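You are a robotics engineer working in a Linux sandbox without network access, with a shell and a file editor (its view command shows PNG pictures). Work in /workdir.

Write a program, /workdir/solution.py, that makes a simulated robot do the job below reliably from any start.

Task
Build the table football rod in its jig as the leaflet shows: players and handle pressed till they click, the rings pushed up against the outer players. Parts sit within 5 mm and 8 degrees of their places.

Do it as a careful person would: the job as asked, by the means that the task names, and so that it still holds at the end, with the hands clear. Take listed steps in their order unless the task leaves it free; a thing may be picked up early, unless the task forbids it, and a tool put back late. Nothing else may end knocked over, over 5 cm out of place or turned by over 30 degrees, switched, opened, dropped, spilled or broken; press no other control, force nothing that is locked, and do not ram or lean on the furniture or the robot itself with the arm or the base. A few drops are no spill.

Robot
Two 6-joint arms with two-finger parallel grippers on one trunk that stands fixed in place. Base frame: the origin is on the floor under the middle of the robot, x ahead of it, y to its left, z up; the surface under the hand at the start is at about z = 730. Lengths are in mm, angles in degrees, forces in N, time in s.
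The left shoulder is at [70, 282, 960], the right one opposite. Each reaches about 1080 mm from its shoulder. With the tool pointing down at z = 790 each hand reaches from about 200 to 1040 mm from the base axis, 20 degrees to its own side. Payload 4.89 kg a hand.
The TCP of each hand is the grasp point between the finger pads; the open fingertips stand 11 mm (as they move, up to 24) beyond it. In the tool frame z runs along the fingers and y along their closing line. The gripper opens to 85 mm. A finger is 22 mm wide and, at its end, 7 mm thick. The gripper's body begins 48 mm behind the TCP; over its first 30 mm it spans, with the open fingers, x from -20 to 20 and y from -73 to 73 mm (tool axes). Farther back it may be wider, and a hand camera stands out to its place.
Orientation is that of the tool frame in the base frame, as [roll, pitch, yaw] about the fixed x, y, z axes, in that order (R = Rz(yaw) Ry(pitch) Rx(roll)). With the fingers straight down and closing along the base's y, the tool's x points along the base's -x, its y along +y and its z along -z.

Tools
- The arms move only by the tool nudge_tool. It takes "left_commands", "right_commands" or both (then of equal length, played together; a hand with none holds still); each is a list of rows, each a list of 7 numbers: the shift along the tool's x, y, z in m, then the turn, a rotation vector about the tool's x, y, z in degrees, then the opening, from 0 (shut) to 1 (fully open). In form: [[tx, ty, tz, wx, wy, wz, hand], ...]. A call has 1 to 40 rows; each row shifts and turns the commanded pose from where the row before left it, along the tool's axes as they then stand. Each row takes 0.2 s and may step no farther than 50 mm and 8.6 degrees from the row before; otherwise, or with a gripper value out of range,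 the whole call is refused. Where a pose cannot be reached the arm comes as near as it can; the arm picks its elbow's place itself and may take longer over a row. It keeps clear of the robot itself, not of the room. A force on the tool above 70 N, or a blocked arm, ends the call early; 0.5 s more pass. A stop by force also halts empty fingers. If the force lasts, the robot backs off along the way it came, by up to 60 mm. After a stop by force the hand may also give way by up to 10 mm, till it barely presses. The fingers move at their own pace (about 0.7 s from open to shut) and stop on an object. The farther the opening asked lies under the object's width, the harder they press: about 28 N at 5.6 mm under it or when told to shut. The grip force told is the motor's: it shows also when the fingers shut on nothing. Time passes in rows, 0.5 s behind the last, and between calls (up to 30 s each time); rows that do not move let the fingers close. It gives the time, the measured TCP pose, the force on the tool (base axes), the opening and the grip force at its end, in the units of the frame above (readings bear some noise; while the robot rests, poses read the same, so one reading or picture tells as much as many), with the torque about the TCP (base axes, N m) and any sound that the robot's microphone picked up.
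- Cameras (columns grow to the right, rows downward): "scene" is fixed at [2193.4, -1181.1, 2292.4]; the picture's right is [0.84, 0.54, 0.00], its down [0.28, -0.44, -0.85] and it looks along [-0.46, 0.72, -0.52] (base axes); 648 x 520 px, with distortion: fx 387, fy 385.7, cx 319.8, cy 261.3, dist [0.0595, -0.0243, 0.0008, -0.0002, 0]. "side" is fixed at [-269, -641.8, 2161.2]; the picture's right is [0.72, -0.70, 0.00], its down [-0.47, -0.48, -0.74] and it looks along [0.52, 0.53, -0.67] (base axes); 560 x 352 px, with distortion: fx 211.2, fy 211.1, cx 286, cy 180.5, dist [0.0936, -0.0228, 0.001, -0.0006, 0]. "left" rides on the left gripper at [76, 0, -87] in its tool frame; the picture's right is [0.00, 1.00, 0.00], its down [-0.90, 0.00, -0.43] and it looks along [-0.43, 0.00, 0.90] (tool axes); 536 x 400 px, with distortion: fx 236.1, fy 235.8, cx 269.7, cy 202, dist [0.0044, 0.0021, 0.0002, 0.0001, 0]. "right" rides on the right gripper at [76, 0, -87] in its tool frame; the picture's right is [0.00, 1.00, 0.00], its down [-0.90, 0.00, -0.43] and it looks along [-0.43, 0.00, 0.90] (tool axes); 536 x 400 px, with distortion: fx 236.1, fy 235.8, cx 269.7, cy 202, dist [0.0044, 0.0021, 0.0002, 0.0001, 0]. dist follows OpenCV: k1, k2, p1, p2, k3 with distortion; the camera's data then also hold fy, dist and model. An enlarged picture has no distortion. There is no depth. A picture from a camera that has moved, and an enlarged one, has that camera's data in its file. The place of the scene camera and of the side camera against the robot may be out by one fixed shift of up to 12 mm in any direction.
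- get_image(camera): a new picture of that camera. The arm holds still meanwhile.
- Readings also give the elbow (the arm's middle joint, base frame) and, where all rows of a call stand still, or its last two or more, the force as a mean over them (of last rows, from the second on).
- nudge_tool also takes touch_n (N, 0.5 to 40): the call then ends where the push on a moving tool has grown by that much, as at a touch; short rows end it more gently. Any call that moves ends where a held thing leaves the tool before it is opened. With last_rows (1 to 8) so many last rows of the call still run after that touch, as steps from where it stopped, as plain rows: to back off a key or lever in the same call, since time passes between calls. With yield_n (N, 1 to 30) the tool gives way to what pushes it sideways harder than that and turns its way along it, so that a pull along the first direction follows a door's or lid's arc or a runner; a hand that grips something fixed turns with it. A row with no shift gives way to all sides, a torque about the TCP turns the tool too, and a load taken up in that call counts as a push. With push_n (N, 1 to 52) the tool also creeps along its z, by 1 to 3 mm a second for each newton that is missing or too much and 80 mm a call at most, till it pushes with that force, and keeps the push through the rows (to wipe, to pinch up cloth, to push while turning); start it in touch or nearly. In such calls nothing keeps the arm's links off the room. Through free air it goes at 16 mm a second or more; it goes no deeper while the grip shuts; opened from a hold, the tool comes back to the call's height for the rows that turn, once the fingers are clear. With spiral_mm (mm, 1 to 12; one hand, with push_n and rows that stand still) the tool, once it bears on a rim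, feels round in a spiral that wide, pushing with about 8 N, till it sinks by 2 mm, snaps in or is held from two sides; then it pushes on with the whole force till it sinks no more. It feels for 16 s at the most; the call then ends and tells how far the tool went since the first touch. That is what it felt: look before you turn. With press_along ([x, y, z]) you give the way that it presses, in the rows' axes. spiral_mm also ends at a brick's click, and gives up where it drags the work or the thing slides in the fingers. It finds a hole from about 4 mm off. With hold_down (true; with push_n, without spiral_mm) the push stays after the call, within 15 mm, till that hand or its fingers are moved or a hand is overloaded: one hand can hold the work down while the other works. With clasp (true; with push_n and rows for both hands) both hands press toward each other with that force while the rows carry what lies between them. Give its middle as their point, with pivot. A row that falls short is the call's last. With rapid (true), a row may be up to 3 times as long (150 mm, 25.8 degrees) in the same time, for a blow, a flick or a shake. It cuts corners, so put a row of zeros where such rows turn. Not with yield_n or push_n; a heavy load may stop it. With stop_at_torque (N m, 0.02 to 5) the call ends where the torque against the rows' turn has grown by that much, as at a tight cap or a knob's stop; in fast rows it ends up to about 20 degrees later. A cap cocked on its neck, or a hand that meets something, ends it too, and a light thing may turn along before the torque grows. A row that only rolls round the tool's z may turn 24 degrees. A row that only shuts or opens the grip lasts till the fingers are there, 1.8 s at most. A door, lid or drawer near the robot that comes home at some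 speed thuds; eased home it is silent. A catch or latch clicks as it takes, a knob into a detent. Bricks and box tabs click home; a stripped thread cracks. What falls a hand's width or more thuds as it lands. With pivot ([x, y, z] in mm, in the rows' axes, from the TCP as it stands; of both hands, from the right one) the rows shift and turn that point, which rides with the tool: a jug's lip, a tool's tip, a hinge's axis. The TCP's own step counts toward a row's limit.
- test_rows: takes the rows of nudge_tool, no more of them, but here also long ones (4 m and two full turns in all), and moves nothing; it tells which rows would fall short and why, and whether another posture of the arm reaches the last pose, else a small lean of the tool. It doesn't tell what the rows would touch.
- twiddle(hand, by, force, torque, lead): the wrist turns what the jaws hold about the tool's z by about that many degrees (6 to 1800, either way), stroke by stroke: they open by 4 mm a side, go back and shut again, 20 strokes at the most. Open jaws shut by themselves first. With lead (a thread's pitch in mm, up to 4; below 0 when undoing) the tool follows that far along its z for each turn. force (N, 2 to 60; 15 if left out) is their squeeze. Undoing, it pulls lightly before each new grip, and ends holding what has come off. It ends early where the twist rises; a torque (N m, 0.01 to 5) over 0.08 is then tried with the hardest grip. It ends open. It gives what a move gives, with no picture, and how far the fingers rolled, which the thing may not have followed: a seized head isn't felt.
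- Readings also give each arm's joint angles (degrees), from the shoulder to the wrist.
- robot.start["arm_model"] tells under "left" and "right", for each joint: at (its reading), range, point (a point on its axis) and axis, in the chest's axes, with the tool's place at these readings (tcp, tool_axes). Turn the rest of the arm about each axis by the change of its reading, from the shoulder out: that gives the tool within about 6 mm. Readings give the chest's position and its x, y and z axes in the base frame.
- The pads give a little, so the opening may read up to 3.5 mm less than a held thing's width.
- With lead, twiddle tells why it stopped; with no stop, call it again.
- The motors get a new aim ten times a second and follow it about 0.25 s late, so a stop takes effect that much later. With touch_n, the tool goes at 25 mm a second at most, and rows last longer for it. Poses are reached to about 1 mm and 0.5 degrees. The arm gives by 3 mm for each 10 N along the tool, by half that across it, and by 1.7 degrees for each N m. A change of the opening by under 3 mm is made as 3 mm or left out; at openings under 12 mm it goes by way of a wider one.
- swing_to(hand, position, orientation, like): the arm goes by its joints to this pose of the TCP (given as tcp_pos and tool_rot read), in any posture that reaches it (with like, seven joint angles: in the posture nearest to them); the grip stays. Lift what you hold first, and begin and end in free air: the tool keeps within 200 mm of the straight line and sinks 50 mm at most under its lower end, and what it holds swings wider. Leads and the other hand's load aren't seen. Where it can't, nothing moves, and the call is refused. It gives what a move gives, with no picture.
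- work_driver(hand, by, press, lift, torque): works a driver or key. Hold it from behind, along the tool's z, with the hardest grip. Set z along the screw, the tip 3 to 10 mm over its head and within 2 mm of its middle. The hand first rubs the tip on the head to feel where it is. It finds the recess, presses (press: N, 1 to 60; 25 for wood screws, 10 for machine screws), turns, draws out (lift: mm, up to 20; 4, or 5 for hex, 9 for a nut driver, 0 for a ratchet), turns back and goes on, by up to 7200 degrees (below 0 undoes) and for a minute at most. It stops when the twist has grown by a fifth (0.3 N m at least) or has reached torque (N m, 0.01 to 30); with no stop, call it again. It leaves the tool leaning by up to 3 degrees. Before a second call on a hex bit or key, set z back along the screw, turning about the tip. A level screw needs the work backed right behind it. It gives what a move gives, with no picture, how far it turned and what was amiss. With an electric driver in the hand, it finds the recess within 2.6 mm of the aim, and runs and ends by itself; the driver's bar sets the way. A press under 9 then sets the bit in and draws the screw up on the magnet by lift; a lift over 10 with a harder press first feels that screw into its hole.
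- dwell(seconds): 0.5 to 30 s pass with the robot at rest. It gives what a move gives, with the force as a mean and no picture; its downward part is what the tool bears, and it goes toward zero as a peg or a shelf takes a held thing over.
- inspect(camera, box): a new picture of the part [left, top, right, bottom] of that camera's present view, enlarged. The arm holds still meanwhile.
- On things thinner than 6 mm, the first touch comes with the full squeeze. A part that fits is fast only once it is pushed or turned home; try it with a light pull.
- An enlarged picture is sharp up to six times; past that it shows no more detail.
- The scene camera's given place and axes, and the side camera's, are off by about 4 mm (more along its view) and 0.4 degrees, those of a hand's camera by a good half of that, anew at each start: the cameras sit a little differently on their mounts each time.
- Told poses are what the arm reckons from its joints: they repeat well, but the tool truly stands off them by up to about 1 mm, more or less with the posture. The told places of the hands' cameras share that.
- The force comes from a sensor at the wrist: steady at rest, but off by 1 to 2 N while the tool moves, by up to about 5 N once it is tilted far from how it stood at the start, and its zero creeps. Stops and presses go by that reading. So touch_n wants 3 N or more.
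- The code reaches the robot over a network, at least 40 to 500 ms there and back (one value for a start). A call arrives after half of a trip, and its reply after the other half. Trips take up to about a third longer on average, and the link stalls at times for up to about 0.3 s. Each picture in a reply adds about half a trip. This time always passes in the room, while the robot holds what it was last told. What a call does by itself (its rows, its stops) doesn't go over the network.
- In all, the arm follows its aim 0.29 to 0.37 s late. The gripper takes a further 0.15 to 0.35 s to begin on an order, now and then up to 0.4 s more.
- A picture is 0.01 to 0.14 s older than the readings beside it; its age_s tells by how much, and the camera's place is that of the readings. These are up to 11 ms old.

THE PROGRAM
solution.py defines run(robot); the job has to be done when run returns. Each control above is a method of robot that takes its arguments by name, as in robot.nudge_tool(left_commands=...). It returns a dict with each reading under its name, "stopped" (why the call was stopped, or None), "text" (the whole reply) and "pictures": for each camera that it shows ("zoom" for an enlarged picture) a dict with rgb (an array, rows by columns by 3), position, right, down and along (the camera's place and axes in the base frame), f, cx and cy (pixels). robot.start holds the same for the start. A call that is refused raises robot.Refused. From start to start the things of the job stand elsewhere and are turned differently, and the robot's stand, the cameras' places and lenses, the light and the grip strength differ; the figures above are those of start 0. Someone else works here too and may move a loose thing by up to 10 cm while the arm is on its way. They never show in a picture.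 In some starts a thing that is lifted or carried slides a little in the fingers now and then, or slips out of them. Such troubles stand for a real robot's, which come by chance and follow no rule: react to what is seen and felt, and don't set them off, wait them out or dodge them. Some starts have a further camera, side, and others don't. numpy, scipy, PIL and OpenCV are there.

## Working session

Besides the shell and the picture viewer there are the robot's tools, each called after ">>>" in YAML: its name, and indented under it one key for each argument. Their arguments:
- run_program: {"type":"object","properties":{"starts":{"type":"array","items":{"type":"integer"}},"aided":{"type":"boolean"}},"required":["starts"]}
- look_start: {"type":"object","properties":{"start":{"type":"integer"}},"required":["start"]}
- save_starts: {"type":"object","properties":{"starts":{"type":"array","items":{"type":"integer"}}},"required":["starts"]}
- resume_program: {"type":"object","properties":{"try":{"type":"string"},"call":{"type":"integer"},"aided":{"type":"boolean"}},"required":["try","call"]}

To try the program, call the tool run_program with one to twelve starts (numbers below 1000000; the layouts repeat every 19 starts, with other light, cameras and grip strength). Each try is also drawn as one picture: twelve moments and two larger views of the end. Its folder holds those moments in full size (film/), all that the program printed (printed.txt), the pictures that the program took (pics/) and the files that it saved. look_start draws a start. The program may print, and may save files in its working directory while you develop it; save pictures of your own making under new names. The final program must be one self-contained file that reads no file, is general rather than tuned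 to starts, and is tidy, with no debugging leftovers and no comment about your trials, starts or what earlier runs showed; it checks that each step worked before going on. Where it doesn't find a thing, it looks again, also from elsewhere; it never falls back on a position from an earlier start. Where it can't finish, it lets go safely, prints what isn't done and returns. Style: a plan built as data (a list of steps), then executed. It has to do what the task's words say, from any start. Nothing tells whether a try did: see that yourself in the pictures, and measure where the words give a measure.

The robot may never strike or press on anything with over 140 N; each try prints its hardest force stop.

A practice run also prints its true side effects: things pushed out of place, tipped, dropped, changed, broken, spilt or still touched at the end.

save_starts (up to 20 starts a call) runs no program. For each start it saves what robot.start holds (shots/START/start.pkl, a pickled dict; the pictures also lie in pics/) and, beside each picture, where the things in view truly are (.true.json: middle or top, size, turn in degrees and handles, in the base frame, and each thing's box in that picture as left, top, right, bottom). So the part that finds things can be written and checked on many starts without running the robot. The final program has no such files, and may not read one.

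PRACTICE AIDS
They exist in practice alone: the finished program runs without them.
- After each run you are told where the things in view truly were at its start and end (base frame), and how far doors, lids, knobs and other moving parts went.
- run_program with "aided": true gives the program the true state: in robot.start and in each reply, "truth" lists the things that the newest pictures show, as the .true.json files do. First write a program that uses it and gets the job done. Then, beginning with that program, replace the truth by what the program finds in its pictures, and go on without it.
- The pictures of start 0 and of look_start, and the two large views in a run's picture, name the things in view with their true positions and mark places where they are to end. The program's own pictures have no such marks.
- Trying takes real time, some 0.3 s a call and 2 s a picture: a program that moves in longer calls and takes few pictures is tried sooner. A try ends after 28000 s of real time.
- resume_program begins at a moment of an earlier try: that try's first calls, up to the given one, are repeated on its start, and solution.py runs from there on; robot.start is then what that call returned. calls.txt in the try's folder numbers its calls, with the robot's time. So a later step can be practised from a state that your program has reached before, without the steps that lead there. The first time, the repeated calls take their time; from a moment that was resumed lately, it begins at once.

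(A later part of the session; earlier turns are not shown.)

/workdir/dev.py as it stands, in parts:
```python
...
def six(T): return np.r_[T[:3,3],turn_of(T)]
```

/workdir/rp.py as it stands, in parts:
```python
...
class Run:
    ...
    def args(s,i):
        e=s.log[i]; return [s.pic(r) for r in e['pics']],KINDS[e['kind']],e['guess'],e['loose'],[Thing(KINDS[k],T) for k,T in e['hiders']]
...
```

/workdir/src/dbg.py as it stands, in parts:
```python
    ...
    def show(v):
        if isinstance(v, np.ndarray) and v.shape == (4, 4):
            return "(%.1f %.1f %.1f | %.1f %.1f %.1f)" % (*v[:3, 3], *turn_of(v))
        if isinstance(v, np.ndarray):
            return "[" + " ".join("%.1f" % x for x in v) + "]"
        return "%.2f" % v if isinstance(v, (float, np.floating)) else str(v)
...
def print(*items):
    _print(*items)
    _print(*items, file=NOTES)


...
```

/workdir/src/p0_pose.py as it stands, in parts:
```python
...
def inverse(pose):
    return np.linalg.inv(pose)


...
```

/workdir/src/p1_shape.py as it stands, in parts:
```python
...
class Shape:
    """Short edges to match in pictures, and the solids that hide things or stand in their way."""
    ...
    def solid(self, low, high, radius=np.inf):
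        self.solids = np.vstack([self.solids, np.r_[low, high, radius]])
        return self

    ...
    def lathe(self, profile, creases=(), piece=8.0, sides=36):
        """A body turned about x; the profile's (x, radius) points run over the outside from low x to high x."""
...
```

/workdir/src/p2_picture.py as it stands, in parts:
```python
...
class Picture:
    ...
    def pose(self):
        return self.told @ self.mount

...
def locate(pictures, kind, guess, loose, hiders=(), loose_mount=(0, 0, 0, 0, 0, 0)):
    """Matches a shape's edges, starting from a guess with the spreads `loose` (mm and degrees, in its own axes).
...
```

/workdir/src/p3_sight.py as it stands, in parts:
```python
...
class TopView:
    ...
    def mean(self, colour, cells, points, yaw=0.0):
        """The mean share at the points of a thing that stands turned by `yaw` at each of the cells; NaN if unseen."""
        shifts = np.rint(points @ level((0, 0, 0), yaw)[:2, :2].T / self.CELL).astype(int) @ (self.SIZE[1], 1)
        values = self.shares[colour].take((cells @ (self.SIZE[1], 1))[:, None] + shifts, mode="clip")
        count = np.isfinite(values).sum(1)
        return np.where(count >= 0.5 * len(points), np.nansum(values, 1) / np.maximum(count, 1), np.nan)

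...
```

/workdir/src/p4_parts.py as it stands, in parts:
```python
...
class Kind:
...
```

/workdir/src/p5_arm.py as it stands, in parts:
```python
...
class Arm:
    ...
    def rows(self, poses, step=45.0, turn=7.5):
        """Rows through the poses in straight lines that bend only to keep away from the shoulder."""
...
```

```bash
cd /workdir && export OMP_NUM_THREADS=1 && cat src/p2_picture.py src/dbg.py && cat > t33.py <<'E'
from rp import *
r=Run('050_start306')
idx=[i for i,e in enumerate(r.log) if e['by']=='thread']
print(idx)
for i in idx[5:12]: 
    e=r.log[i]; print(i,e['kind'],six(e['out'][0]),round(e['out'][1],2), '|', r.log[i-2]['kind'], six(r.log[i-2]['out'][0]))
i=idx[7]
im=r.show(i,1.6,more=(i-2,))
cv2.imwrite('v/a.png',im[...,::-1])
E
python3 t33.py; tail -30 runs/050_start306/printed.txt | cut -c1-250
```

```text
# ------------------------------------------------------------------ matching shapes to pictures

def ramp(value, low, high):
    return np.clip((value - low) / (high - low), 0, 1)


def colour_shares(rgb):
    """How much each pixel looks like each material (0 to 255), judged against the table's green so light cancels."""
    red, green, blue = np.moveaxis(np.log(cv2.GaussianBlur(np.float32(rgb), (0, 0), 0.7) + 8), -1, 0)
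    table = (green - red > 0.15) & (green - blue > 0.03) & (green > np.log(45))
    a, b, light = (value - (np.median(value[table]) if table.sum() > 500 else usual)
                   for value, usual in ((red - green, -0.35), (blue - green, -0.22), (green, np.log(135))))
    hue, shade = a + 0.33 * b, light - 1.1 * b    # both stay the same in a shadow
    brightest = light + np.maximum(np.maximum(a - 0.45, b - 0.25), 0)
    green = ramp(hue, 0.32, 0.18) * ramp(b, 0.3, 0.15)
    shares = {"green": green,
              "other": 1 - green,
              "red": ramp(hue, 0.75, 1.15) * ramp(light + a, -0.6, -0.2),
              "white": ramp(light + 2 * b, -0.1, 1.1) * ramp(hue, 0.1, 0.25) * ramp(hue, 0.9, 0.6),
              "black": ramp(brightest, -0.25, -0.65) * ramp(shade, -0.5, -0.9),
              "blue": ramp(b - a, 0.35, 0.65),
              "wood": ramp(hue, 0.2, 0.35) * ramp(hue, 1.1, 0.85) * ramp(shade, -0.5, -0.1),
              "brown": ramp(hue, 0.35, 0.5) * ramp(hue, 1.4, 1.1) * ramp(shade, 0.3, -0.4) * ramp(shade, -1.3, -0.9)}
    return {name: np.uint8(255 * share + 0.5) for name, share in shares.items()}


class Picture:
    """A hand camera's picture. `mount` is the camera's offset from its told place, shared by all its pictures."""

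    def __init__(self, data, mount, gripper):
        self.rgb = np.asarray(data["rgb"])
        self.told = frame(data["position"])
        axes = np.column_stack([data["right"], data["down"], data["along"]])
        self.told[:3, :3] = Rotation.from_matrix(axes).as_matrix()
        self.mount, self.gripper = mount, gripper
        self.focal = np.array([data["f"], data.get("fy", data["f"])], float)
        self.centre = np.array([data["cx"], data["cy"]], float)
        self.dist = data.get("dist", np.zeros(5))
        self.tone = cv2.GaussianBlur(np.log(np.float32(self.rgb) + 25), (0, 0), 0.7)

    @cached_property
    def plain_colours(self):
        return colour_shares(self.rgb)

    @cached_property
    def colours(self):
        return self.plain_colours

    @property
    def pose(self):
        return self.told @ self.mount

    def project(self, points):
        local = carry(inverse(self.pose), points)
        x, y = np.moveaxis(local[..., :2] / np.maximum(local[..., 2:], 1), -1, 0)
        k1, k2, p1, p2, k3 = self.dist
        r2 = np.minimum(x * x + y * y, 2.2)
        scale = 1 + r2 * (k1 + r2 * (k2 + r2 * k3))
        bent = np.stack([x * scale + 2 * p1 * x * y + p2 * (r2 + 2 * x * x),
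                         y * scale + 2 * p2 * x * y + p1 * (r2 + 2 * y * y)], -1)
        return self.centre + self.focal * bent

    def sees(self, points, hiders=()):
        pixels = self.project(points)
        seen = ((pixels > 2) & (pixels < np.array(self.rgb.shape[1::-1]) - 3)).all(-1)
        seen[seen] = ~blocked(points[seen], self.pose[:3, 3], [self.gripper, *hiders])
        return seen

    def fade(self, things, to):
        """Weakens the colours where the things show, and at the border."""
        weight = np.pad(np.ones(np.subtract(self.rgb.shape[:2], 2), np.float32), 1)
        for thing in things:
            for solid in thing.kind.shape.solids:
                corners = carry(thing.pose, list(product(*zip(solid[:3], solid[3:6]))))
                if carry(inverse(self.pose), corners)[:, 2].min() > 10:
                    cv2.fillConvexPoly(weight, cv2.convexHull(np.int32(self.project(corners))), to)
        self.colours = {colour: np.uint8(share * weight) for colour, share in self.colours.items()}

    @staticmethod
    def sample(image, pixels):
        flat = pixels.reshape(-1, pixels.shape[-2], 2).astype(np.float32)
        values = cv2.remap(image, flat, None, cv2.INTER_LINEAR, borderMode=cv2.BORDER_REPLICATE)
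        return values.reshape(*pixels.shape[:-1], -1)

    def share(self, colour, pixels, plain=False):
        """How much the pixels show a colour (0 to 1); with `plain`, as before any fading."""
        return np.float32(self.sample((self.plain_colours if plain else self.colours)[colour], pixels)[..., 0]) / 255

    def visible_edges(self, thing, hiders):
        a, b = carry(thing.pose, thing.kind.shape.outline(carry(inverse(thing.pose), self.pose[:3, 3])))
        hiders = [thing, *hiders]
        keep = self.sees(0.8 * a + 0.2 * b, hiders) & self.sees(0.2 * a + 0.8 * b, hiders)
        keep &= np.linalg.norm(self.project(a) - self.project(b), axis=1) > 1
        return a[keep], b[keep]

    def across_edges(self, a, b, pose, offsets, width):
        """The step in colour at offsets (mm) across each edge a-b, the size of a pixel there, and how the
        edge's offset changes with small moves of the shape at `pose` and of the camera."""
        middle, pa, pb = (a + b) / 2, self.project(a), self.project(b)
        normal = unit(pb - pa)[:, ::-1] * [1, -1]
        pixel = np.maximum(carry(inverse(self.pose), middle)[:, 2], 30) / self.focal[0]
        line = pa[:, None] + np.linspace(0.1, 0.9, 7)[:, None] * (pb - pa)[:, None]
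        grid = line[:, :, None] + offsets[:, None] * (normal / pixel[:, None])[:, None, None]
        reach = (np.maximum(0.7, width / pixel)[:, None] * normal)[:, None, None]
        step = (self.sample(self.tone, grid + reach) - self.sample(self.tone, grid - reach)).mean(1)
        moves = [about @ frame(d[:3], d[3:]) @ inverse(about)
                 for about, size in ((pose, 0.01), (self.pose, -0.01)) for d in np.eye(6) * size]
        shifts = [dot(self.project(carry(move, middle)) - self.project(middle), normal) * pixel for move in moves]
        return np.linalg.norm(step, axis=-1), pixel, np.stack(shifts, 1) / 0.01


def locate(pictures, kind, guess, loose, hiders=(), loose_mount=(0, 0, 0, 0, 0, 0)):
    """Matches a shape's edges, starting from a guess with the spreads `loose` (mm and degrees, in its own axes).

    Gives the pose and the share of edges that are borne out. With `loose_mount` it also corrects the camera's mount.
    """
    spread, state = np.r_[loose, loose_mount].astype(float), np.zeros(12)
    mount, chance = pictures[0].mount.copy(), np.random.default_rng(0)

    def apply():
        shift = state * spread
        pictures[0].mount[:] = mount @ frame(shift[6:9], shift[9:])
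        return guess @ frame(shift[:3], shift[3:6])

    def measure(offsets, width):
        pose = apply()
        edges = [(picture, *picture.visible_edges(Thing(kind, pose), hiders)) for picture in pictures]
        found = [picture.across_edges(a, b, pose, offsets, width) for picture, a, b in edges if len(a)]
        if sum(len(steps) for steps, _, _ in found) < 6:
            raise LookupError
        steps, pixel, slopes = (np.concatenate(values) for values in zip(*found))
        return steps / kind.shape.contrast, pixel, slopes * spread

    try:
        _, pixel, slopes = measure(np.zeros(1), 0.2)
        doubt, fine = np.sqrt((slopes ** 2).sum(1).mean()), max(0.3, 0.5 * np.median(pixel))
        for scale in (1.0, 0.5, 0.25, 0.12):
            if doubt * scale > fine:
                offsets = np.linspace(-1, 1, 61) * 3 * doubt * scale
                steps, _, slopes = measure(offsets, 0.2 + 0.15 * doubt * scale)
                tries = chance.normal(size=(4000, 12)) * scale * np.linspace(0, 1, 4000)[:, None] ** 0.2
                index = np.clip(np.rint(30 + tries @ slopes.T / (offsets[1] - offsets[0])), 0, 60).astype(int)
                score = np.log1p(np.minimum(steps, 5))[np.arange(len(steps)), index].mean(1)
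                state += tries[np.argmax(score - 0.01 * (((state + tries) ** 2) * (spread > 0)).sum(1))]
        for reach in np.array([4.0, 2.5, 2.0]) * fine:
            offsets = np.linspace(-1.3, 1.3, 27) * reach
            steps, pixel, slopes = measure(offsets, 0.2)
            found, weight = strongest_steps(steps, offsets, reach)
            noise, change = np.hypot(0.15, 0.25 * pixel), np.zeros(12)
            for softness in (3.0, 2.0, 1.5, 1.2, 1.0, 1.0):
                miss = (found - slopes @ change) / noise
                trust = 0.3 * weight / noise ** 2 / (1 + (miss / softness) ** 2)
                normal = slopes.T @ (slopes * trust[:, None]) + np.eye(12)
                change = np.linalg.solve(normal, slopes.T @ (trust * found) - state)
            state += change
    except LookupError:
        state[:] = 0
        return apply(), 0.0
    return apply(), float(np.mean(weight * (np.abs(miss) < 2.2)))


def strongest_steps(steps, offsets, reach):
    """For each edge the offset of its best peak, and how clear that is (0 to 1)."""
    inner = steps[:, 1:-1]
    peaks = (inner >= steps[:, :-2]) & (inner > steps[:, 2:])
    score = peaks * np.sqrt(np.minimum(inner, 5)) * np.exp(-0.7 * (offsets[1:-1] / reach) ** 2)
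    best, rows = score.argmax(1) + 1, np.arange(len(steps))
    before, top, after = (steps[rows, best + k] for k in (-1, 0, 1))
    between = np.clip(0.5 * (before - after) / np.minimum(before - 2 * top + after, -1e-9), -1, 1)
    return offsets[best] + between * (offsets[1] - offsets[0]), (score.max(1) > 0) * top ** 2 / (top ** 2 + 0.36)




import pickle, time, sys, resource, base64, zlib
LOG, STATES, NOTES = [], {}, open("notes.txt", "w", buffering=1)
RESUME = None
_locate, _run, _carry_out, _print = locate, run, carry_out, print


def note(*items):
    def show(v):
        if isinstance(v, np.ndarray) and v.shape == (4, 4):
            return "(%.1f %.1f %.1f | %.1f %.1f %.1f)" % (*v[:3, 3], *turn_of(v))
        if isinstance(v, np.ndarray):
            return "[" + " ".join("%.1f" % x for x in v) + "]"
        return "%.2f" % v if isinstance(v, (float, np.floating)) else str(v)
    _print(*map(show, items), file=NOTES)


def print(*items):
    _print(*items)
    _print(*items, file=NOTES)


def locate(pictures, kind, guess, loose, hiders=(), loose_mount=(0, 0, 0, 0, 0, 0)):
    pics = [(p.told.copy(), p.centre, p.mount.copy(), p.gripper.pose, p.gripper.kind.shape.solids[0, 1] * 2 + 1) for p in pictures]
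    out = _locate(pictures, kind, guess, loose, hiders, loose_mount)
    LOG.append(dict(pics=pics, kind=kind.name, guess=guess.copy(), loose=np.array(loose), by=sys._getframe(2 if sys._getframe(1).f_code.co_name == "identify" else 1).f_code.co_name,
                    hiders=[(t.kind.name, t.pose.copy()) for t in hiders], out=out))
    return out


def carry_out(job, step):
    spy = job.arms["left"].robot
    dump = lambda things: [(t.kind.name, t.pose.copy()) for t in things]
    STATES[step.text] = dict(call=spy.n, fixed=dump(job.fixed), built=dump(job.built), loose=dump(job.loose), surveys=job.surveys,
                             out=[a.side for a in job.out], green=None if job.ground is None else np.packbits(job.ground.shares["green"] > 0.5),
                             arms={s: dict(jig=a.jig, mount=a.mount.copy(), opening=a.opening, aim=a.aim, pose=a.pose) for s, a in job.arms.items()})
    note("AT call", spy.n, "cpu", time.process_time(), "MB", resource.getrusage(resource.RUSAGE_SELF).ru_maxrss // 1024)
    return _carry_out(job, step)


class Spy:
    def __init__(self, robot):
        self._r, self.start, self.Refused, self.known, self.n, self.last = robot, robot.start, robot.Refused, [], 0, None
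        self.see(robot.start, True)

    def see(self, reply, quiet=False):
        self.truth = reply.get("truth") or []
        for t in self.truth:
            c = np.array(t["centre"])
            if not any(n == t["name"] and np.abs(c - k).max() < 3 for n, k in self.known):
                self.known.append((t["name"], c))
                if not quiet and "nozzle" not in t["name"]:
                    note("      TRUE", t["name"], t["centre"], t["yaw"], t["tilt"], t["foot_top_z"])

    def __getattr__(self, name):
        def call(**k):
            self.n += 1
            reply = getattr(self._r, name)(**k)
            if name in ("get_image", "inspect"):
                self.see(reply)
            elif name == "nudge_tool":
                self.last, text = reply, reply["text"]
                if "heard" in text or (reply["stopped"] and "as much as was asked" not in str(reply["stopped"])):
                    note("      CALL", self.n, reply.get("clock"), str(reply["stopped"])[:100], text[text.find("heard"):][:40].split("\n")[0] if "heard" in text else "")
            return reply
        return call


def resumed_job(spy):
    state, start = pickle.loads(zlib.decompress(base64.b64decode(RESUME)))
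    kinds = {k.name: k for k in (JIG, LEAFLET, BACK, FRONT, ROD, SPACER, BUFFER, BEARING, HANDLE)}
    spy.start, spy.n = start, state["call"]
    job = Job(spy)
    for name in ("fixed", "built", "loose"):
        setattr(job, name, [Thing(kinds[k], p) for k, p in state[name]])
    job.surveys, job.out = state["surveys"], [job.arms[s] for s in state["out"]]
    job.ground = TopView([], 730)
    job.ground.shares["green"] = np.ones(TopView.SIZE) if state.get("green") is None else np.unpackbits(state["green"]).reshape(TopView.SIZE) * 1.0
    for s, a in job.arms.items():
        d = state["arms"][s]
        a.jig, a.opening, a.aim, a.pose = d["jig"], d["opening"], d["aim"], d["pose"]
        a.mount[:] = d["mount"]
    return job, state["step"]


def run(robot):
    global Job, PLAN
    spy = Spy(robot)
    STATES["start"] = {k: v for k, v in robot.start.items() if k != "pictures"}
    if not RESUME:
        STATES["start"]["pictures"] = {s: {**robot.start["pictures"][s], "rgb": np.zeros_like(robot.start["pictures"][s]["rgb"])} for s in ("left", "right")}
    try:
        if RESUME:
            job, text = resumed_job(spy)
            STATES["start"] = spy.start
            if "experiment" in globals():
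                return experiment(job, spy)
            Job = lambda robot: job
            PLAN = PLAN[[s.text for s in PLAN].index(text):]
        _run(spy)
    finally:
        pickle.dump(LOG, open("log.pkl", "wb"))
        pickle.dump(STATES, open("states.pkl", "wb"))


DROPS = None    # (seed, chance per part, kinds)
_play = Arm.play


def play(self, rows, **options):
    spy = self.robot
    if DROPS and self.load:
        if "rng" not in spy.__dict__:
            spy.rng, spy.load, spy.dropped = np.random.default_rng(DROPS[0] + int(spy.start["left_tcp_pos"][0] * 10)), None, set()
        if spy.load is not self.load:
            step = [k for k in STATES][-1]
            spy.load, spy.left = self.load, None
            if step not in spy.dropped and self.load.kind.name in DROPS[2] and spy.rng.random() < DROPS[1]:
                spy.dropped.add(step)
                spy.left = int(spy.rng.integers(3, 14 if self.load.kind in (*RINGS, HANDLE, ROD) else 22))
        if spy.left is not None and not options:
            if spy.left >= len(rows):
                spy.left -= len(rows)
            else:
                k, spy.left = spy.left, None
                _play(self, rows[:k]) if k else None
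                load, opening, self.load = self.load, self.opening, None
                lean = spy.rng.random() < 0.6 and self.pose[2, 3] > 825 and load.kind is not ROD
                if lean:
                    a = spy.rng.uniform(-1, 1, 2) * (40, 25)
                    _play(self, self.rows([raised(self.aim, 25) @ frame(turn=(*a, 0))]))
                    spin = np.sign(a[0]) * spy.rng.uniform(0, 8)
                    _play(self, [[0, 0, 0, spin, 0, 0, min(1, (self.width + 25) / 85)]] * 3)
                else:
                    _play(self, [r[:6] + [min(1, (self.width + 14) / 85)] for r in rows[k:k + 3]])
                note("      DROP", load.kind.name, self.pose, "lean", lean, "call", spy.n)
                self.load, self.least_width = load, 99
                try:
                    return _play(self, [self.row(np.eye(4))])
                finally:
                    self.opening = 45
    return _play(self, rows, **options)


Arm.play = play
_examine = Job.examine


def examine(self, kind, near, again=True):
    spy = self.arms["left"].robot
    n, known = len(LOG), [(t.kind.name, t.pose.copy()) for t in self.known]
    out = _examine(self, kind, near, again)
    truth = [t for t in spy.truth if kind.name in t["name"]]
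    note("      TRUTH", *[(t["centre"], t["yaw"], t["tilt"], t["foot_top_z"]) for t in truth])
    STATES["start"].setdefault("examined", []).append(dict(kind=kind.name, near=near, known=known, log=(n, len(LOG)), truth=truth, pics=EXAMINED[:]))
    return out


Job.examine = examine
_make_out, EXAMINED = make_out, []


def make_out(kind, pictures, spot, known):
    EXAMINED[:] = [spot, [(p.told.copy(), p.centre, p.mount.copy(), p.gripper.pose, 85) for p in pictures]]
    return _make_out(kind, pictures, spot, known)
[105, 112, 121, 128, 137, 140, 143, 152, 155, 158, 161, 164, 167, 170, 173, 176, 179, 182, 185, 198, 201, 204, 207, 210, 213, 216, 219, 222, 225, 228, 231, 244, 247, 250]
140 rod [525.56 -24.33 774.83  -0.07   0.06 -90.3 ] 0.73 | bearing [ 523.88 -346.7   775.87   -0.17    0.15  -90.17]
143 rod [527.91 -22.66 774.82  -0.07   0.06 -90.3 ] 0.78 | bearing [ 523.98 -345.87  775.77    0.25   -0.07  -90.26]
152 rod [525.55 -22.99 774.84  -0.07   0.06 -90.3 ] 0.89 | handle [ 523.86 -387.51  774.53   -0.43   -0.43  -90.4 ]
155 rod [525.72 -23.21 774.84  -0.07   0.06 -90.3 ] 0.84 | handle [ 523.47 -384.83  774.67    0.16    0.01  -90.18]
158 rod [525.06 -23.16 774.84  -0.07   0.06 -90.3 ] 0.78 | handle [ 523.68 -384.67  775.72   -0.24    0.4   -90.23]
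161 rod [525.89 -23.28 774.85  -0.07   0.06 -90.3 ] 0.92 | handle [ 522.84 -384.62  773.69    0.28    0.12  -90.23]
164 rod [525.73 -23.3  774.84  -0.07   0.06 -90.3 ] 0.97 | handle [ 524.59 -384.91  774.83    0.06   -0.09  -90.22]
Trouble in 'put the handle on': the handle does not go onto the rod
Trouble in 'put the handle on': the handle does not go onto the rod
The rod is built.
```

View /workdir/v/a.png

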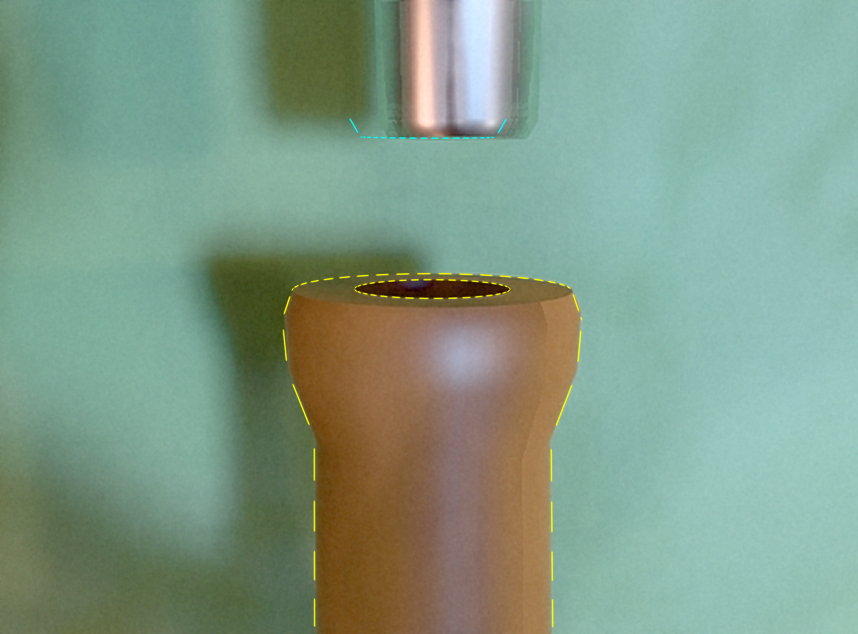

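```bash
cd /workdir && grep -n -E 'TRUE (rod|handle|bearing)|STEP (put|thread|lay the rod)|^confirm rod|^calibrate' runs/050_start306/notes.txt | cut -c1-200 | head -60; sed -n 1,200p src/p1_shape.py | grep -n -A22 'def rod_shape'
```

```text
6:calibrate left (504.0 9.5 729.7 | -0.1 0.1 -0.2) 0.83 (1.0 1.7 -0.7 | -0.1 0.2 0.1)
8:calibrate right (505.8 9.4 729.9 | -0.0 0.1 -0.3) 0.79 (2.4 -1.3 -1.0 | -0.1 0.2 0.1)
59:STEP lay the rod
68:confirm rod (-0.8 -0.0 -0.6 | -0.0 -0.0 -0.2) 0.90
118:STEP thread the left spacer
130:STEP thread the left buffer
144:STEP thread the right spacer
156:STEP thread the right buffer
172:STEP thread the bearing
176:      TRUE bearing [524.0, -347.0, 776.0] -117.00 90 [758.0, 794.0]
187:      TRUE bearing [526.0, -249.0, 774.0] -180.00 90 [754.0, 793.0]
190:STEP put the handle on
194:      TRUE rod handle [524.0, -388.0, 774.0] -94.00 90 [758.0, 790.0]
198:      TRUE rod handle [523.0, -385.0, 775.0] 82.00 90 [758.0, 791.0]
214:      TRUE rod handle [525.0, -384.0, 779.0] -25.00 90 [763.0, 795.0]
218:      TRUE rod handle [523.0, -384.0, 772.0] 86.00 90 [756.0, 789.0]
235:STEP put the handle on
272:      TRUE rod handle [522.0, -384.0, 778.0] 3.00 90 [760.0, 795.0]
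280:STEP put the handle on
297:      TRUE rod handle [526.0, -326.0, 774.0] 9.00 91 [755.0, 793.0]
305:      TRUE rod handle [526.0, -323.0, 774.0] 0.00 90 [756.0, 793.0]
175:def rod_shape():
176-    """The collars lie toward -x."""
177-    shape = Shape(0.03).lathe([(-300, 0), (-300, 6.8), (-298, 8), (298, 8), (300, 6.8), (300, 0)], piece=12)
178-    for x in (-COLLARS - 19.25, -COLLARS + 19.25):
179-        shape.lathe([(x - 1, 8), (x - 1, 10.5), (x + 1, 10.5), (x + 1, 8)])
180-    return shape
181-
182-
183-def handle_shape():
184-    """The mouth lies toward -x."""
185-    return Shape().lathe([(-49, 8.4), (-49.9, 8.4), (-49.9, 15), (-47, 16.2), (-41.6, 16.05), (-34, 13.6), (10, 16.15),
186-                          (25, 16.2), (40.5, 15.8), (47.4, 13.8), (49.9, 12.3), (49.9, 0)], creases=(1,), piece=6)
187-
188-
```

```bash
cd /workdir && cat src/p1_shape.py | sed -n 1,125p; ls runs | tr '\n' ' '; du -sh runs
```

```text
# ------------------------------------------------------------------ shapes

class Shape:
    """Short edges to match in pictures, and the solids that hide things or stand in their way."""

    def __init__(self, contrast=0.1):
        self.contrast = contrast          # the step in log colour that its edges are sure to make
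        self.edges = np.zeros((0, 14))    # both ends, the normals of both faces, rounding, shows as a crease
        self.solids = np.zeros((0, 7))    # low corner, high corner, largest radius about x

    def edge(self, a, b, normals, rounding=0.0, crease=False, piece=8.0):
        cuts = np.linspace(a, b, max(1, round(np.linalg.norm(np.subtract(b, a)) / piece)) + 1)
        pieces = [np.r_[p, q, normals[0], normals[1], rounding, crease] for p, q in zip(cuts, cuts[1:])]
        self.edges = np.vstack([self.edges, *pieces])

    def solid(self, low, high, radius=np.inf):
        self.solids = np.vstack([self.solids, np.r_[low, high, radius]])
        return self

    def box(self, xs, ys, zs, rounding, creases=False, piece=8.0):
        low, high = np.array([sorted(xs), sorted(ys), sorted(zs)], float).T
        inner, axes = (low + rounding, high - rounding), np.eye(3)
        for i, j in ((1, 2), (0, 2), (0, 1)):
            for si, sj in ((0, 0), (0, 1), (1, 0), (1, 1)):
                a, b = inner[0].copy(), inner[1].copy()
                a[i] = b[i] = inner[si][i]
                a[j] = b[j] = inner[sj][j]
                self.edge(a, b, (axes[i] * (2 * si - 1), axes[j] * (2 * sj - 1)), rounding, creases, piece)
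        return self.solid(low + 0.3 * (1 + rounding), high - 0.3 * (1 + rounding))

    def mark(self, corners):
        """A flat, upward-facing polygon of another colour."""
        for a, b in zip(corners, np.roll(corners, -1, axis=0)):
            self.edge(a, b, ((0, 0, 1), (0, 0, 1)), crease=True)
        return self

    def dot_mark(self, centre, radius):
        angles = np.arange(8) * np.pi / 4
        return self.mark(centre + 1.04 * radius * np.stack([np.cos(angles), np.sin(angles), 0 * angles], 1))

    def lathe(self, profile, creases=(), piece=8.0, sides=36):
        """A body turned about x; the profile's (x, radius) points run over the outside from low x to high x."""
        angles = np.arange(sides + 1) * 2 * np.pi / sides
        spokes = np.stack([0 * angles, np.cos(angles), np.sin(angles)], 1) * 2 / (1 + np.cos(np.pi / sides))
        middles, axis, faces = unit(spokes[1:] + spokes[:-1]), np.eye(3)[0], []
        for (x0, r0), (x1, r1) in zip(profile, profile[1:]):
            faces.append(unit(middles * (x1 - x0) - axis * (r1 - r0)))
            if x1 - x0 > 1.5:
                self.solid((x0 + 0.01, -r0, -r0), (x1 - 0.01, r0, r0), min(r0, r1) - 0.4)
                for k in range(sides):
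                    self.edge(axis * x0 + spokes[k] * r0, axis * x1 + spokes[k] * r1,
                              (faces[-1][k - 1], faces[-1][k]), piece=piece)
        for n, (x, r) in enumerate(profile[1:-1]):
            for k in range(sides):
                self.edge(axis * x + spokes[k] * r, axis * x + spokes[k + 1] * r,
                          (faces[n][k], faces[n + 1][k]), crease=n + 1 in creases)
        return self

    def outline(self, eye):
        """Both ends of the edges that show from the eye."""
        a, b, first, second = (self.edges[:, k:k + 3] for k in (0, 3, 6, 9))
        sight = unit(eye - (a + b) / 2)
        facing = np.stack([dot(first, sight), dot(second, sight)])
        shown = (facing.prod(0) < 0) | ((facing.min(0) > 0.1) & (self.edges[:, 13] > 0))
        outward = unit(np.cross(b - a, sight))
        outward *= (np.sign(dot(outward, first + second)) * self.edges[:, 12])[:, None]
        return np.stack([a + outward, b + outward])[:, shown]

    def points(self):
        """Points all over it, just under its skin."""
        return (self.edges[:, :3] - 1.5 * unit(self.edges[:, 6:9] + self.edges[:, 9:12]))[::3]

    def cuts(self, starts, ends):
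        """Which of the straight stretches pass through a solid."""
        start, ray = starts[:, None], (ends - starts)[:, None] + 1e-9
        low, high = (self.solids[:, :3] - start) / ray, (self.solids[:, 3:6] - start) / ray
        enter = np.maximum(np.minimum(low, high).max(-1), 0)
        leave = np.minimum(np.maximum(low, high).min(-1), 1)
        start, ray = start[..., 1:], ray[..., 1:]
        nearest = np.clip(-dot(start, ray) / dot(ray, ray), enter, leave)
        off_axis = np.linalg.norm(start + nearest[..., None] * ray, axis=-1)
        return ((enter < leave) & (off_axis < self.solids[:, 6])).any(1)


def blocked(starts, ends, things):
    """Which stretches pass through one of the things."""
    hit = np.zeros(len(starts), bool)
    for thing in things:
        hit |= thing.kind.shape.cuts(carry(inverse(thing.pose), starts), carry(inverse(thing.pose), ends))
    return hit


def clear(points, way, things):
    """Whether points that ride with the tool get along the way without touching one of the things."""
    stations = [carry(pose, points) for pose in way]
    return not any(blocked(a, b, things).any() for a, b in zip(stations, stations[1:]))


def fingertip(opening):
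    """How far the fingertips stand beyond the TCP."""
    return float(np.interp(opening, [0, 25, 35, 51, 70, 85], [24.1, 24.0, 23.5, 21.0, 16.5, 11.3]))


def gripper_shape(opening):
    shape, tip, pad = Shape(), fingertip(opening), opening / 2
    for x, ys, zs in ((12, (pad - 0.5, pad + 9), (tip - 45, tip + 0.5)),
                      (12, (pad, pad + 15), (tip - 45, tip - 12)),
                      (15, (pad, pad + 23), (-60, tip - 30)),
                      (21, (pad, pad + 33), (-60, tip - 42)),
                      (21, (pad / 2, max(pad + 33, 60)), (-60, min(tip - 58, -40)))):
        shape.solid((-x, ys[0], zs[0]), (x, ys[1], zs[1])).solid((-x, -ys[1], zs[0]), (x, -ys[0], zs[1]))
    return shape.solid((-21, -60, -80), (21, 60, -48)).solid((-38, -70, -140), (38, 70, -72))


@lru_cache
def hand_points(opening):
    """Points all over the leading faces of the gripper, its camera and the wrist."""
    boxes = gripper_shape(opening).solid((38, -30, -140), (105, 30, -70)).solid((-60, -60, -260), (60, 60, -140)).solids
    return np.array([(x, y, box[5]) for box in boxes
                     for x in np.linspace(box[0], box[3], int(box[3] - box[0]) // 9 + 2)
                     for y in np.linspace(box[1], box[4], int(box[4] - box[1]) // 9 + 2)])


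def leaflet_shape():
    """A tent card; the origin lies at the middle of its front foot."""
002_start1 003_start1 004_start1 005_start1 006_start1 007_start1 008_start1 009_start1 010_start1 011_start1 012_start1 013_start1 014_start1 015_start1 016_start1 017_start1 018_start0 018_start1 018_start2 018_start3 018_start4 018_start5 018_start6 018_start7 018_start8 018_start9 019_start1 020_start1 021_start0 021_start2 021_start3 021_start6 022_start4 022_start5 022_start7 023_start5 024_start5 025_start5 026_start10 026_start11 026_start12 026_start13 026_start8 026_start9 027_start11 027_start14 027_start15 027_start16 027_start17 027_start18 027_start19 027_start20 027_start21 027_start3 028_start12 029_start21 030_start12 031_start14 031_start16 032_start14 032_start16 033_start13 033_start7 034_start11 034_start19 034_start3 034_start4 035_start11 035_start19 036_start11 036_start19 037_start19 038_start100 038_start101 038_start102 038_start103 038_start104 038_start105 038_start106 038_start107 039_start108 039_start109 039_start110 039_start111 039_start112 039_start113 039_start114 039_start115 039_start116 039_start117 039_start118 040_start116 041_start112 042_start112 043_start112 044_start112 045_start112 046_start116 047_start200 047_start201 047_start202 047_start203 047_start204 047_start205 047_start206 047_start207 047_start208 047_start209 049_start112 050_start300 050_start301 050_start302 050_start303 050_start304 050_start305 050_start306 050_start307 050_start308 050_start309 3.2G	runs
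```

```bash
cd /workdir && export OMP_NUM_THREADS=1 && cat > t34.py <<'E'
from rp import *
def tip(outer,band):
    s=Shape(0.03)
    if band:
        s.lathe([(-298,band),(-270,band)],piece=2.5).lathe([(270,band),(298,band)],piece=2.5); s.solids=s.solids[:0]
    if outer:
        s.lathe([(-300,0),(-300,6.8),(-298,8),(-270,8)],piece=2.5).lathe([(270,8),(298,8),(300,6.8),(300,0)],piece=2.5)
    s.solids=np.zeros((0,7)); s.solid((0,0,0),(1,1,1))
    return Kind('tip',s)
V={'B':tip(1,0),'C':tip(1,5.7)}
out=[]
for run in sorted(glob.glob('runs/03[89]_start*')+glob.glob('runs/050_start*')):
    if not os.path.exists(run+'/log.pkl'): continue
    r=Run(run[5:]); rows=[]
    for i,e in enumerate(r.log):
        if e['by']=='thread':
            pics,kind,guess,loose,hid=r.args(i)
            res=[e['out']]+[locate(pics,k,guess,(2,1.3,.2,0,0,0),hid) for k in V.values()]
            side='L' if pics[0].pose[1,3]>guess[1,3] else 'R'
            rows.append((side,[six(inverse(guess)@p)[1] for p,s in res],[s for p,s in res],i))
    out.append((run,rows))
    print(run[-12:])
    for side in 'LR':
        for v in range(3): print('  ',side,'ABC'[v],' '.join('%5.1f'%x[1][v] for x in rows if x[0]==side)[:100], '  min s %.2f'%min([x[2][v] for x in rows if x[0]==side],default=0))
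pickle.dump(out,open('v/tips.pkl','wb'))
E
time python3 t34.py
```

```text
038_start100
   L A  -0.4  -0.3   min s 0.95
   L B  -0.5  -0.3   min s 0.96
   L C  -0.5  -0.3   min s 0.86
   R A  -0.5  -0.9  -1.7  -1.1   min s 0.94
   R B  -0.6  -0.9  -1.8  -1.8   min s 0.92
   R C  -0.7  -1.0  -1.8  -1.7   min s 0.88
038_start101
   L A  -0.1  -0.2   min s 0.95
   L B  -0.2  -0.3   min s 0.94
   L C  -0.1  -0.3   min s 0.86
   R A   0.4   0.6   0.6   0.3   min s 0.99
   R B   0.4   0.6   0.6   1.3   min s 0.96
   R C   0.2   0.4   0.4   0.5   min s 0.84
038_start102
   L A  -0.1   0.6  -1.1   0.4   0.6   0.6   0.6   min s 0.73
   L B  -0.0  -1.3  -1.2  -1.5  -1.4  -1.0   0.6   min s 0.60
   L C   0.1   0.6   0.8   0.5   0.7   0.5   0.6   min s 0.80
   R A   0.9   0.8  -0.6  -0.7   min s 0.86
   R B   0.9   0.8  -0.6  -0.7   min s 0.89
   R C   0.8   0.7  -0.8  -0.7   min s 0.91
038_start103
   L A   0.5   0.6   min s 0.99
   L B   0.5  -1.1   min s 0.54
   L C   0.4   0.6   min s 0.70
   R A   1.1   1.3   2.0  -0.5   1.8   0.9   min s 0.85
   R B   1.1   1.3   2.0   2.1   2.0   1.9   min s 0.96
   R C   1.0   1.3   1.9   2.1   2.0   1.9   min s 0.75
038_start104
   L A   0.2  -0.5   min s 0.76
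   L B  -1.8  -0.6   min s 0.76
   L C   0.2  -0.6   min s 0.87
   R A   0.7   1.1   1.0   0.4   min s 0.86
   R B   0.7   1.2   1.1   0.6   min s 0.90
   R C   0.7   1.1   1.0   0.7   min s 0.93
038_start105
   L A   0.9  -0.4   min s 0.85
   L B  -1.1  -0.5   min s 0.66
   L C   0.9  -0.5   min s 0.86
   R A  -0.0  -0.0   0.0   0.5   0.2   0.4   min s 0.70
   R B  -0.0  -0.1   0.0   0.5   0.1   0.1   min s 0.72
   R C  -0.2  -0.3  -0.1   0.2  -0.1   0.1   min s 0.83
038_start106
   L A   0.1   0.5   min s 0.94
   L B  -0.0   0.4   min s 0.89
   L C  -1.0   0.5   min s 0.76
   R A   0.7   1.1   0.1   0.7   1.3   0.2   min s 0.94
   R B   0.6   1.1   0.0   0.7   1.3   1.2   min s 0.96
   R C   0.6   1.1  -0.1   0.6   1.2   0.5   min s 0.91
038_start107
   L A   0.4   0.3   min s 0.99
   L B   0.4  -0.5   min s 0.88
   L C  -0.4  -1.0   min s 0.66
   R A   0.4   0.7   1.1   0.9   min s 0.91
   R B   0.4   0.7   1.1   0.9   min s 0.94
   R C   0.3   0.5   1.0   0.9   min s 0.86
039_start108
   L A   0.8   0.8   min s 0.91
   L B   0.8  -0.0   min s 0.84
   L C  -0.2  -0.1   min s 0.85
   R A   0.3  -0.1  -0.2  -0.1   0.1   min s 0.82
   R B   0.2  -0.1  -0.2  -0.1   0.0   min s 0.86
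   R C   0.1  -0.2  -0.4  -0.2  -0.6   min s 0.93
039_start110
   L A  -0.9  -1.2   min s 0.95
   L B  -1.0  -1.3   min s 0.96
   L C  -1.0  -1.3   min s 0.81
   R A   1.1   1.4   1.4   1.3   1.7   0.7   min s 0.77
   R B   1.1   1.4   1.4   1.4   1.8   0.8   min s 0.72
   R C   0.9   1.3   1.3   1.2   1.6   1.1   min s 0.86
039_start111
   L A   0.1   0.1   min s 0.97
   L B   0.0  -1.7   min s 0.74
   L C  -0.0   0.0   min s 0.84
   R A   1.1   0.8   1.1   0.5   min s 0.94
   R B   1.1   0.8   1.1   1.5   min s 0.80
   R C   1.0   0.7   1.0   1.0   min s 0.84
039_start112
   L A   0.3  -0.2   min s 0.93
   L B   0.3   0.7   min s 0.95
   L C   0.3   0.7   min s 0.87
   R A   0.4   0.9   0.4   0.6   min s 0.90
   R B   0.4   0.8   0.3   0.6   min s 0.89
   R C   0.3   0.7   0.2   0.1   min s 0.94
039_start113
   L A  -0.3  -0.5   min s 0.94
   L B  -0.4  -0.5   min s 0.96
   L C  -0.4  -0.6   min s 0.85
   R A   0.0  -0.2  -0.3  -0.6  -0.5  -0.2  -0.1  -0.1   min s 0.85
   R B  -0.0  -0.2  -0.4  -0.6  -0.5  -0.4  -0.1  -0.2   min s 0.87
   R C  -0.2  -0.4  -0.6  -0.8  -0.7  -0.3  -0.5  -0.4   min s 0.92
039_start116
   L A  -0.3  -0.6   min s 0.99
   L B  -0.4  -0.6   min s 0.98
   L C  -0.4  -0.6   min s 0.83
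   R A   0.7   1.8   0.7   0.5   0.7   0.6   min s 0.80
   R B   0.7   1.8   2.0   0.6   0.8   0.7   min s 0.83
   R C   0.6   1.7   2.0   0.8   0.9   0.9   min s 0.82
039_start117
   L A  -0.6  -0.4   min s 0.99
   L B  -0.7  -0.4   min s 0.98
   L C  -0.7  -0.4   min s 0.89
   R A   0.1   0.1  -0.2  -0.4   0.3   min s 0.90
   R B   0.1   0.0  -0.3  -0.5   0.2   min s 0.88
   R C  -0.0  -0.1  -0.4  -0.6  -0.4   min s 0.92
050_start300
   L A   0.4   0.8   min s 0.91
   L B   0.4   0.8   min s 0.98
   L C   0.4   0.8   min s 0.89
   R A  -1.3  -1.7   1.0  -1.5  -1.3  -0.1   min s 0.75
   R B  -1.3  -1.7  -2.2  -1.5  -1.3  -1.0   min s 0.91
   R C  -1.4  -1.8  -2.4  -1.6  -1.5  -1.0   min s 0.70
050_start301
   L A  -0.9  -1.3  -0.5   min s 0.95
   L B  -1.0  -1.3  -2.6   min s 0.64
   L C  -1.0  -1.3  -0.6   min s 0.80
   R A  -0.3  -1.0  -0.3   0.4   min s 0.93
   R B  -0.3  -1.0  -0.3   0.4   min s 0.93
   R C  -0.5  -1.2  -0.4   0.4   min s 0.90
050_start302
   L A  -0.3  -0.3   min s 0.95
   L B  -0.3  -0.4   min s 0.96
   L C  -0.4  -0.5   min s 0.79
   R A   0.6   1.0   1.1   0.9   min s 0.73
   R B   0.6   1.0   1.4   1.0   min s 0.86
   R C   0.5   0.9   1.3   0.6   min s 0.79
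050_start303
   L A  -0.3  -0.2  -0.2   min s 0.87
   L B  -0.4  -0.3  -0.2   min s 0.99
   L C  -1.3  -0.2  -0.2   min s 0.64
   R A   0.1   0.0   0.1  -0.2   min s 0.82
   R B   0.1   0.4   0.0  -0.2   min s 0.94
   R C  -0.1   0.2  -0.2  -0.2   min s 0.97
050_start304
   L A   0.2   0.4   min s 0.95
   L B   0.2   0.3   min s 0.96
   L C   0.2   0.3   min s 0.80
   R A   0.3   0.4   0.2  -0.1   0.3   0.3   min s 0.86
   R B   0.3   0.4   0.2  -0.1   0.3   0.3   min s 0.89
   R C   0.1   0.3   0.1  -0.3   0.2  -0.3   min s 0.87
050_start305
   L A  -0.2   0.0  -0.2  -0.1   min s 0.95
   L B  -0.3  -0.0  -0.3  -0.1   min s 0.94
   L C  -0.3  -0.0  -0.2  -0.1   min s 0.84
   R A   0.0   0.2   1.0   0.4   min s 0.67
   R B  -0.0   0.2   1.0   1.6   min s 0.89
   R C  -0.1   0.1   0.8   0.3   min s 0.85
050_start306
   L A  -0.1  -0.1   min s 0.90
   L B  -0.1  -2.0   min s 0.71
   L C  -0.1  -0.1   min s 0.86
   R A   0.8   1.9   0.2  -0.1   2.2  -0.1   0.0  -0.6   0.2   0.0   0.8  -0.2  -0.8   0.2   0.1   1.9   0.   min s 0.72
   R B   0.8   1.9   2.7   2.4   2.4   1.9   1.9   2.1   2.0   2.0   1.9   1.9   2.1   2.8   2.1   2.1   2.   min s 0.76
   R C   0.7   1.8   2.6   2.2   2.3   1.4   1.4   1.5   1.5   2.1   1.4   2.1   1.5   1.4   2.2   1.6   2.   min s 0.79
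050_start307
   L A  -0.5  -0.4   min s 0.98
   L B  -0.6  -0.5   min s 0.98
   L C  -0.6  -0.5   min s 0.86
   R A   0.6   0.4   0.4   0.9   0.8   min s 0.89
   R B   0.6   0.4   0.3   0.9   1.0   min s 0.96
   R C   0.5   0.2   0.2   0.7   1.0   min s 0.86
050_start308
   L A  -0.5  -0.8   min s 0.90
   L B  -0.4  -0.8   min s 0.94
   L C  -0.4  -1.5   min s 0.55
   R A   1.0   0.7   0.9   0.9   min s 0.94
   R B   1.0   0.7   1.0   0.9   min s 0.91
   R C   0.9   0.6   0.9   0.9   min s 0.90
050_start309
   L A   0.2   0.2   min s 0.99
   L B   0.2   0.2   min s 0.99
   L C   0.2   0.2   min s 0.91
   R A  -1.0  -1.6  -1.3  -1.0   min s 0.81
   R B  -1.0  -1.6  -1.3  -2.1   min s 0.92
   R C  -1.1  -1.7  -1.5  -2.0   min s 0.78
real	1m4.773s
user	0m58.274s
sys	0m0.834s
```

```bash
cd /workdir && export OMP_NUM_THREADS=1 && cat > t35.py <<'E'
from rp import *
def tip(band,piece=2.5,bpiece=2.5):
    s=Shape(0.03)
    for sg in (0,1):
        s.lathe([(270,band),(298,band)] if sg else [(-298,band),(-270,band)],piece=bpiece)
    s.lathe([(-300,0),(-300,6.8),(-298,8),(-270,8)],piece=piece).lathe([(270,8),(298,8),(300,6.8),(300,0)],piece=piece)
    s.solids=np.zeros((0,7)); s.solid((0,0,0),(1,1,1))
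    return Kind('tip',s)
V={'5.0':tip(5.0),'5.3':tip(5.3),'5.7':tip(5.7),'6.0':tip(6.0),'5.3h':tip(5.3,2.5,5),'5.7h':tip(5.7,2.5,5),'5.3c':tip(5.3,4,7),'5.7c':tip(5.7,4,7)}
rows=[]
for run in sorted(glob.glob('runs/03[89]_start*')+glob.glob('runs/050_start*')):
    if not os.path.exists(run+'/log.pkl'): continue
    r=Run(run[5:])
    for i,e in enumerate(r.log):
        if e['by']=='thread':
            pics,kind,guess,loose,hid=r.args(i)
            res=[e['out']]+[locate(pics,k,guess,(2,1.3,.2,0,0,0),hid) for k in V.values()]
            rows.append((run,i,[six(inverse(guess)@p)[:2] for p,s in res],[s for p,s in res]))
pickle.dump(rows,open('v/tips2.pkl','wb'))
Y=np.array([r[2] for r in rows]); S=np.array([r[3] for r in rows]); ref=np.median(Y,1)
for k,n in enumerate(['A',*V]):
    d=np.abs(Y[:,k,1]-ref[:,1]); print(n,'>0.5: %d  >1.2: %d max %.1f  support %.2f'%((d>.5).sum(),(d>1.2).sum(),d.max(),S[:,k].mean()),'along max %.1f'%np.abs(Y[:,k,0]-Y[:,0,0]).max(), len(d))
for r,y in zip(rows,Y):
    if np.ptp(y[1:,1])>0.7: print(r[0][-12:],r[1],np.round(y[:,1],1))
E
time python3 t35.py
```

```text
A >0.5: 44  >1.2: 29 max 3.2  support 0.93 along max 0.0 208
5.0 >0.5: 10  >1.2: 2 max 2.3  support 0.83 along max 2.1 208
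5.3 >0.5: 8  >1.2: 2 max 2.1  support 0.85 along max 2.1 208
5.7 >0.5: 16  >1.2: 4 max 2.0  support 0.90 along max 2.1 208
6.0 >0.5: 30  >1.2: 5 max 2.0  support 0.87 along max 2.1 208
5.3h >0.5: 9  >1.2: 2 max 2.0  support 0.88 along max 2.1 208
5.7h >0.5: 7  >1.2: 2 max 1.9  support 0.90 along max 5.9 208
5.3c >0.5: 11  >1.2: 1 max 2.1  support 0.89 along max 2.1 208
5.7c >0.5: 12  >1.2: 3 max 2.0  support 0.91 along max 5.8 208
038_start101 191 [0.3 1.3 1.2 0.5 0.4 1.2 0.5 1.3 0.4]
038_start102 132 [ 0.6  0.5  0.5  0.6  0.7 -0.8  0.6  0.6  0.6]
038_start102 137 [-1.1  0.7 -1.9  0.8 -1.1 -1.7  0.8 -0.6  0.8]
038_start102 142 [ 0.4 -2.5 -2.2  0.5 -1.5 -1.6 -1.6 -1.5  0.5]
038_start102 147 [ 0.6  0.3  0.7  0.7 -1.3  0.7  0.7  0.7  0.7]
038_start102 152 [ 0.6  0.5  0.5  0.5 -1.1  0.5  0.5  0.6  0.5]
038_start102 157 [ 0.6  0.6  0.5  0.6 -1.3  0.7  0.6  0.7  0.6]
038_start104 115 [ 0.2  0.  -0.1  0.2 -1.6 -0.1  0.1 -0.   0.2]
038_start105 101 [ 0.9 -1.4 -1.2  0.9 -0.3 -1.2  0.9  0.9  0.9]
038_start105 148 [ 0.4  0.1  0.   0.1 -0.8  0.   0.2  0.   0.1]
038_start106 107 [ 0.1 -0.2 -1.  -1.  -0.1  0.   0.   0.   0. ]
038_start106 114 [ 0.5  0.3 -0.3  0.5  0.3  0.4  0.5  0.5  0.5]
038_start106 156 [0.2 1.2 1.2 0.5 0.5 1.2 1.2 1.2 1.2]
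038_start107 130 [ 0.4 -0.4 -0.5 -0.4 -0.3 -0.4 -0.4  0.4 -0.4]
039_start108 108 [ 0.8  0.7  0.  -0.2 -0.2  0.7 -0.2  0.8 -0.2]
039_start108 154 [ 0.1  0.  -0.  -0.6 -0.8 -0.   0.1  0.   0. ]
039_start110 125 [1.1 1.2 1.1 0.9 0.5 1.1 0.9 1.1 1. ]
039_start111 159 [0.5 1.5 1.4 1.  0.7 1.5 0.9 1.5 0.9]
039_start113 164 [-0.2 -0.3 -0.4 -0.3 -1.2 -0.4 -0.3 -0.4 -0.3]
039_start113 167 [-0.1 -0.1 -0.2 -0.5 -0.9 -0.2 -0.1 -0.2 -0.2]
039_start113 170 [-0.1 -0.2 -0.2 -0.4 -1.  -0.2 -0.2 -0.2 -0.2]
039_start117 168 [ 0.3  0.2  0.2 -0.4 -0.6  0.2 -0.5  0.2  0.3]
050_start301 123 [-0.5 -0.7 -0.6 -0.6 -2.5 -0.6 -2.6 -2.7 -2.6]
050_start301 176 [ 0.4  0.4  0.3  0.4 -0.4  0.3  0.4  0.4  0.4]
050_start302 103 [-0.3 -1.2 -1.3 -0.4 -1.3 -0.3 -1.3 -0.3 -1.3]
050_start302 110 [-0.3 -1.3 -1.3 -0.5 -1.5 -1.3 -0.4 -0.4 -0.4]
050_start303 114 [-0.3 -0.4 -0.3 -1.3 -1.3 -0.4 -1.2 -0.4 -0.3]
050_start303 121 [-0.2 -0.3 -0.2 -0.2 -1.  -0.3 -0.2 -0.2 -0.3]
050_start304 153 [ 0.3  0.3  0.3 -0.3 -0.5  0.3 -0.3  0.3 -0.3]
050_start305 156 [0.4 1.7 1.6 0.3 0.7 1.6 1.7 1.6 0.5]
050_start306 158 [-0.6  2.   2.   1.5  2.   2.   2.2  2.   2.2]
050_start306 164 [0.  2.8 1.9 2.1 1.9 1.9 2.1 2.7 2.8]
050_start306 170 [-0.2  2.7  2.6  2.1  1.9  1.8  2.1  1.8  2. ]
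050_start306 176 [0.2 1.8 1.9 1.4 1.9 2.7 2.1 2.7 2.8]
050_start306 185 [0.2 2.9 2.8 2.3 2.  2.8 2.3 2.8 2.9]
050_start306 201 [-0.   1.9  2.   2.4  2.1  1.9  2.3  2.9  2.9]
050_start306 204 [0.3 2.8 2.8 1.4 2.1 2.8 2.8 2.8 2.8]
050_start306 207 [-0.   2.8  2.7  2.5  1.8  2.7  2.8  2.7  2.8]
050_start306 219 [-0.3  2.8  2.7  2.8  2.7  2.7  2.8  1.5  1.9]
050_start306 222 [0.2 3.  2.9 2.4 2.1 2.  2.2 2.9 2.9]
050_start306 225 [-0.2  2.9  2.9  2.3  2.1  2.9  2.2  2.9  2.9]
050_start306 231 [1.  2.5 2.4 2.4 1.7 2.4 2.4 1.5 1.4]
050_start306 247 [-0.4  2.5  2.5  2.5  1.7  2.5  2.5  2.5  2.5]
050_start306 250 [1.3 1.5 1.6 1.8 1.6 2.4 1.7 2.3 2.3]
050_start308 112 [-0.8 -0.9 -0.7 -1.5 -1.3 -0.8 -0.8 -0.8 -0.8]
050_start308 146 [0.9 0.9 0.9 0.9 0.  0.9 0.9 0.9 0.9]
real	3m20.860s
user	3m20.050s
sys	0m0.744s
```

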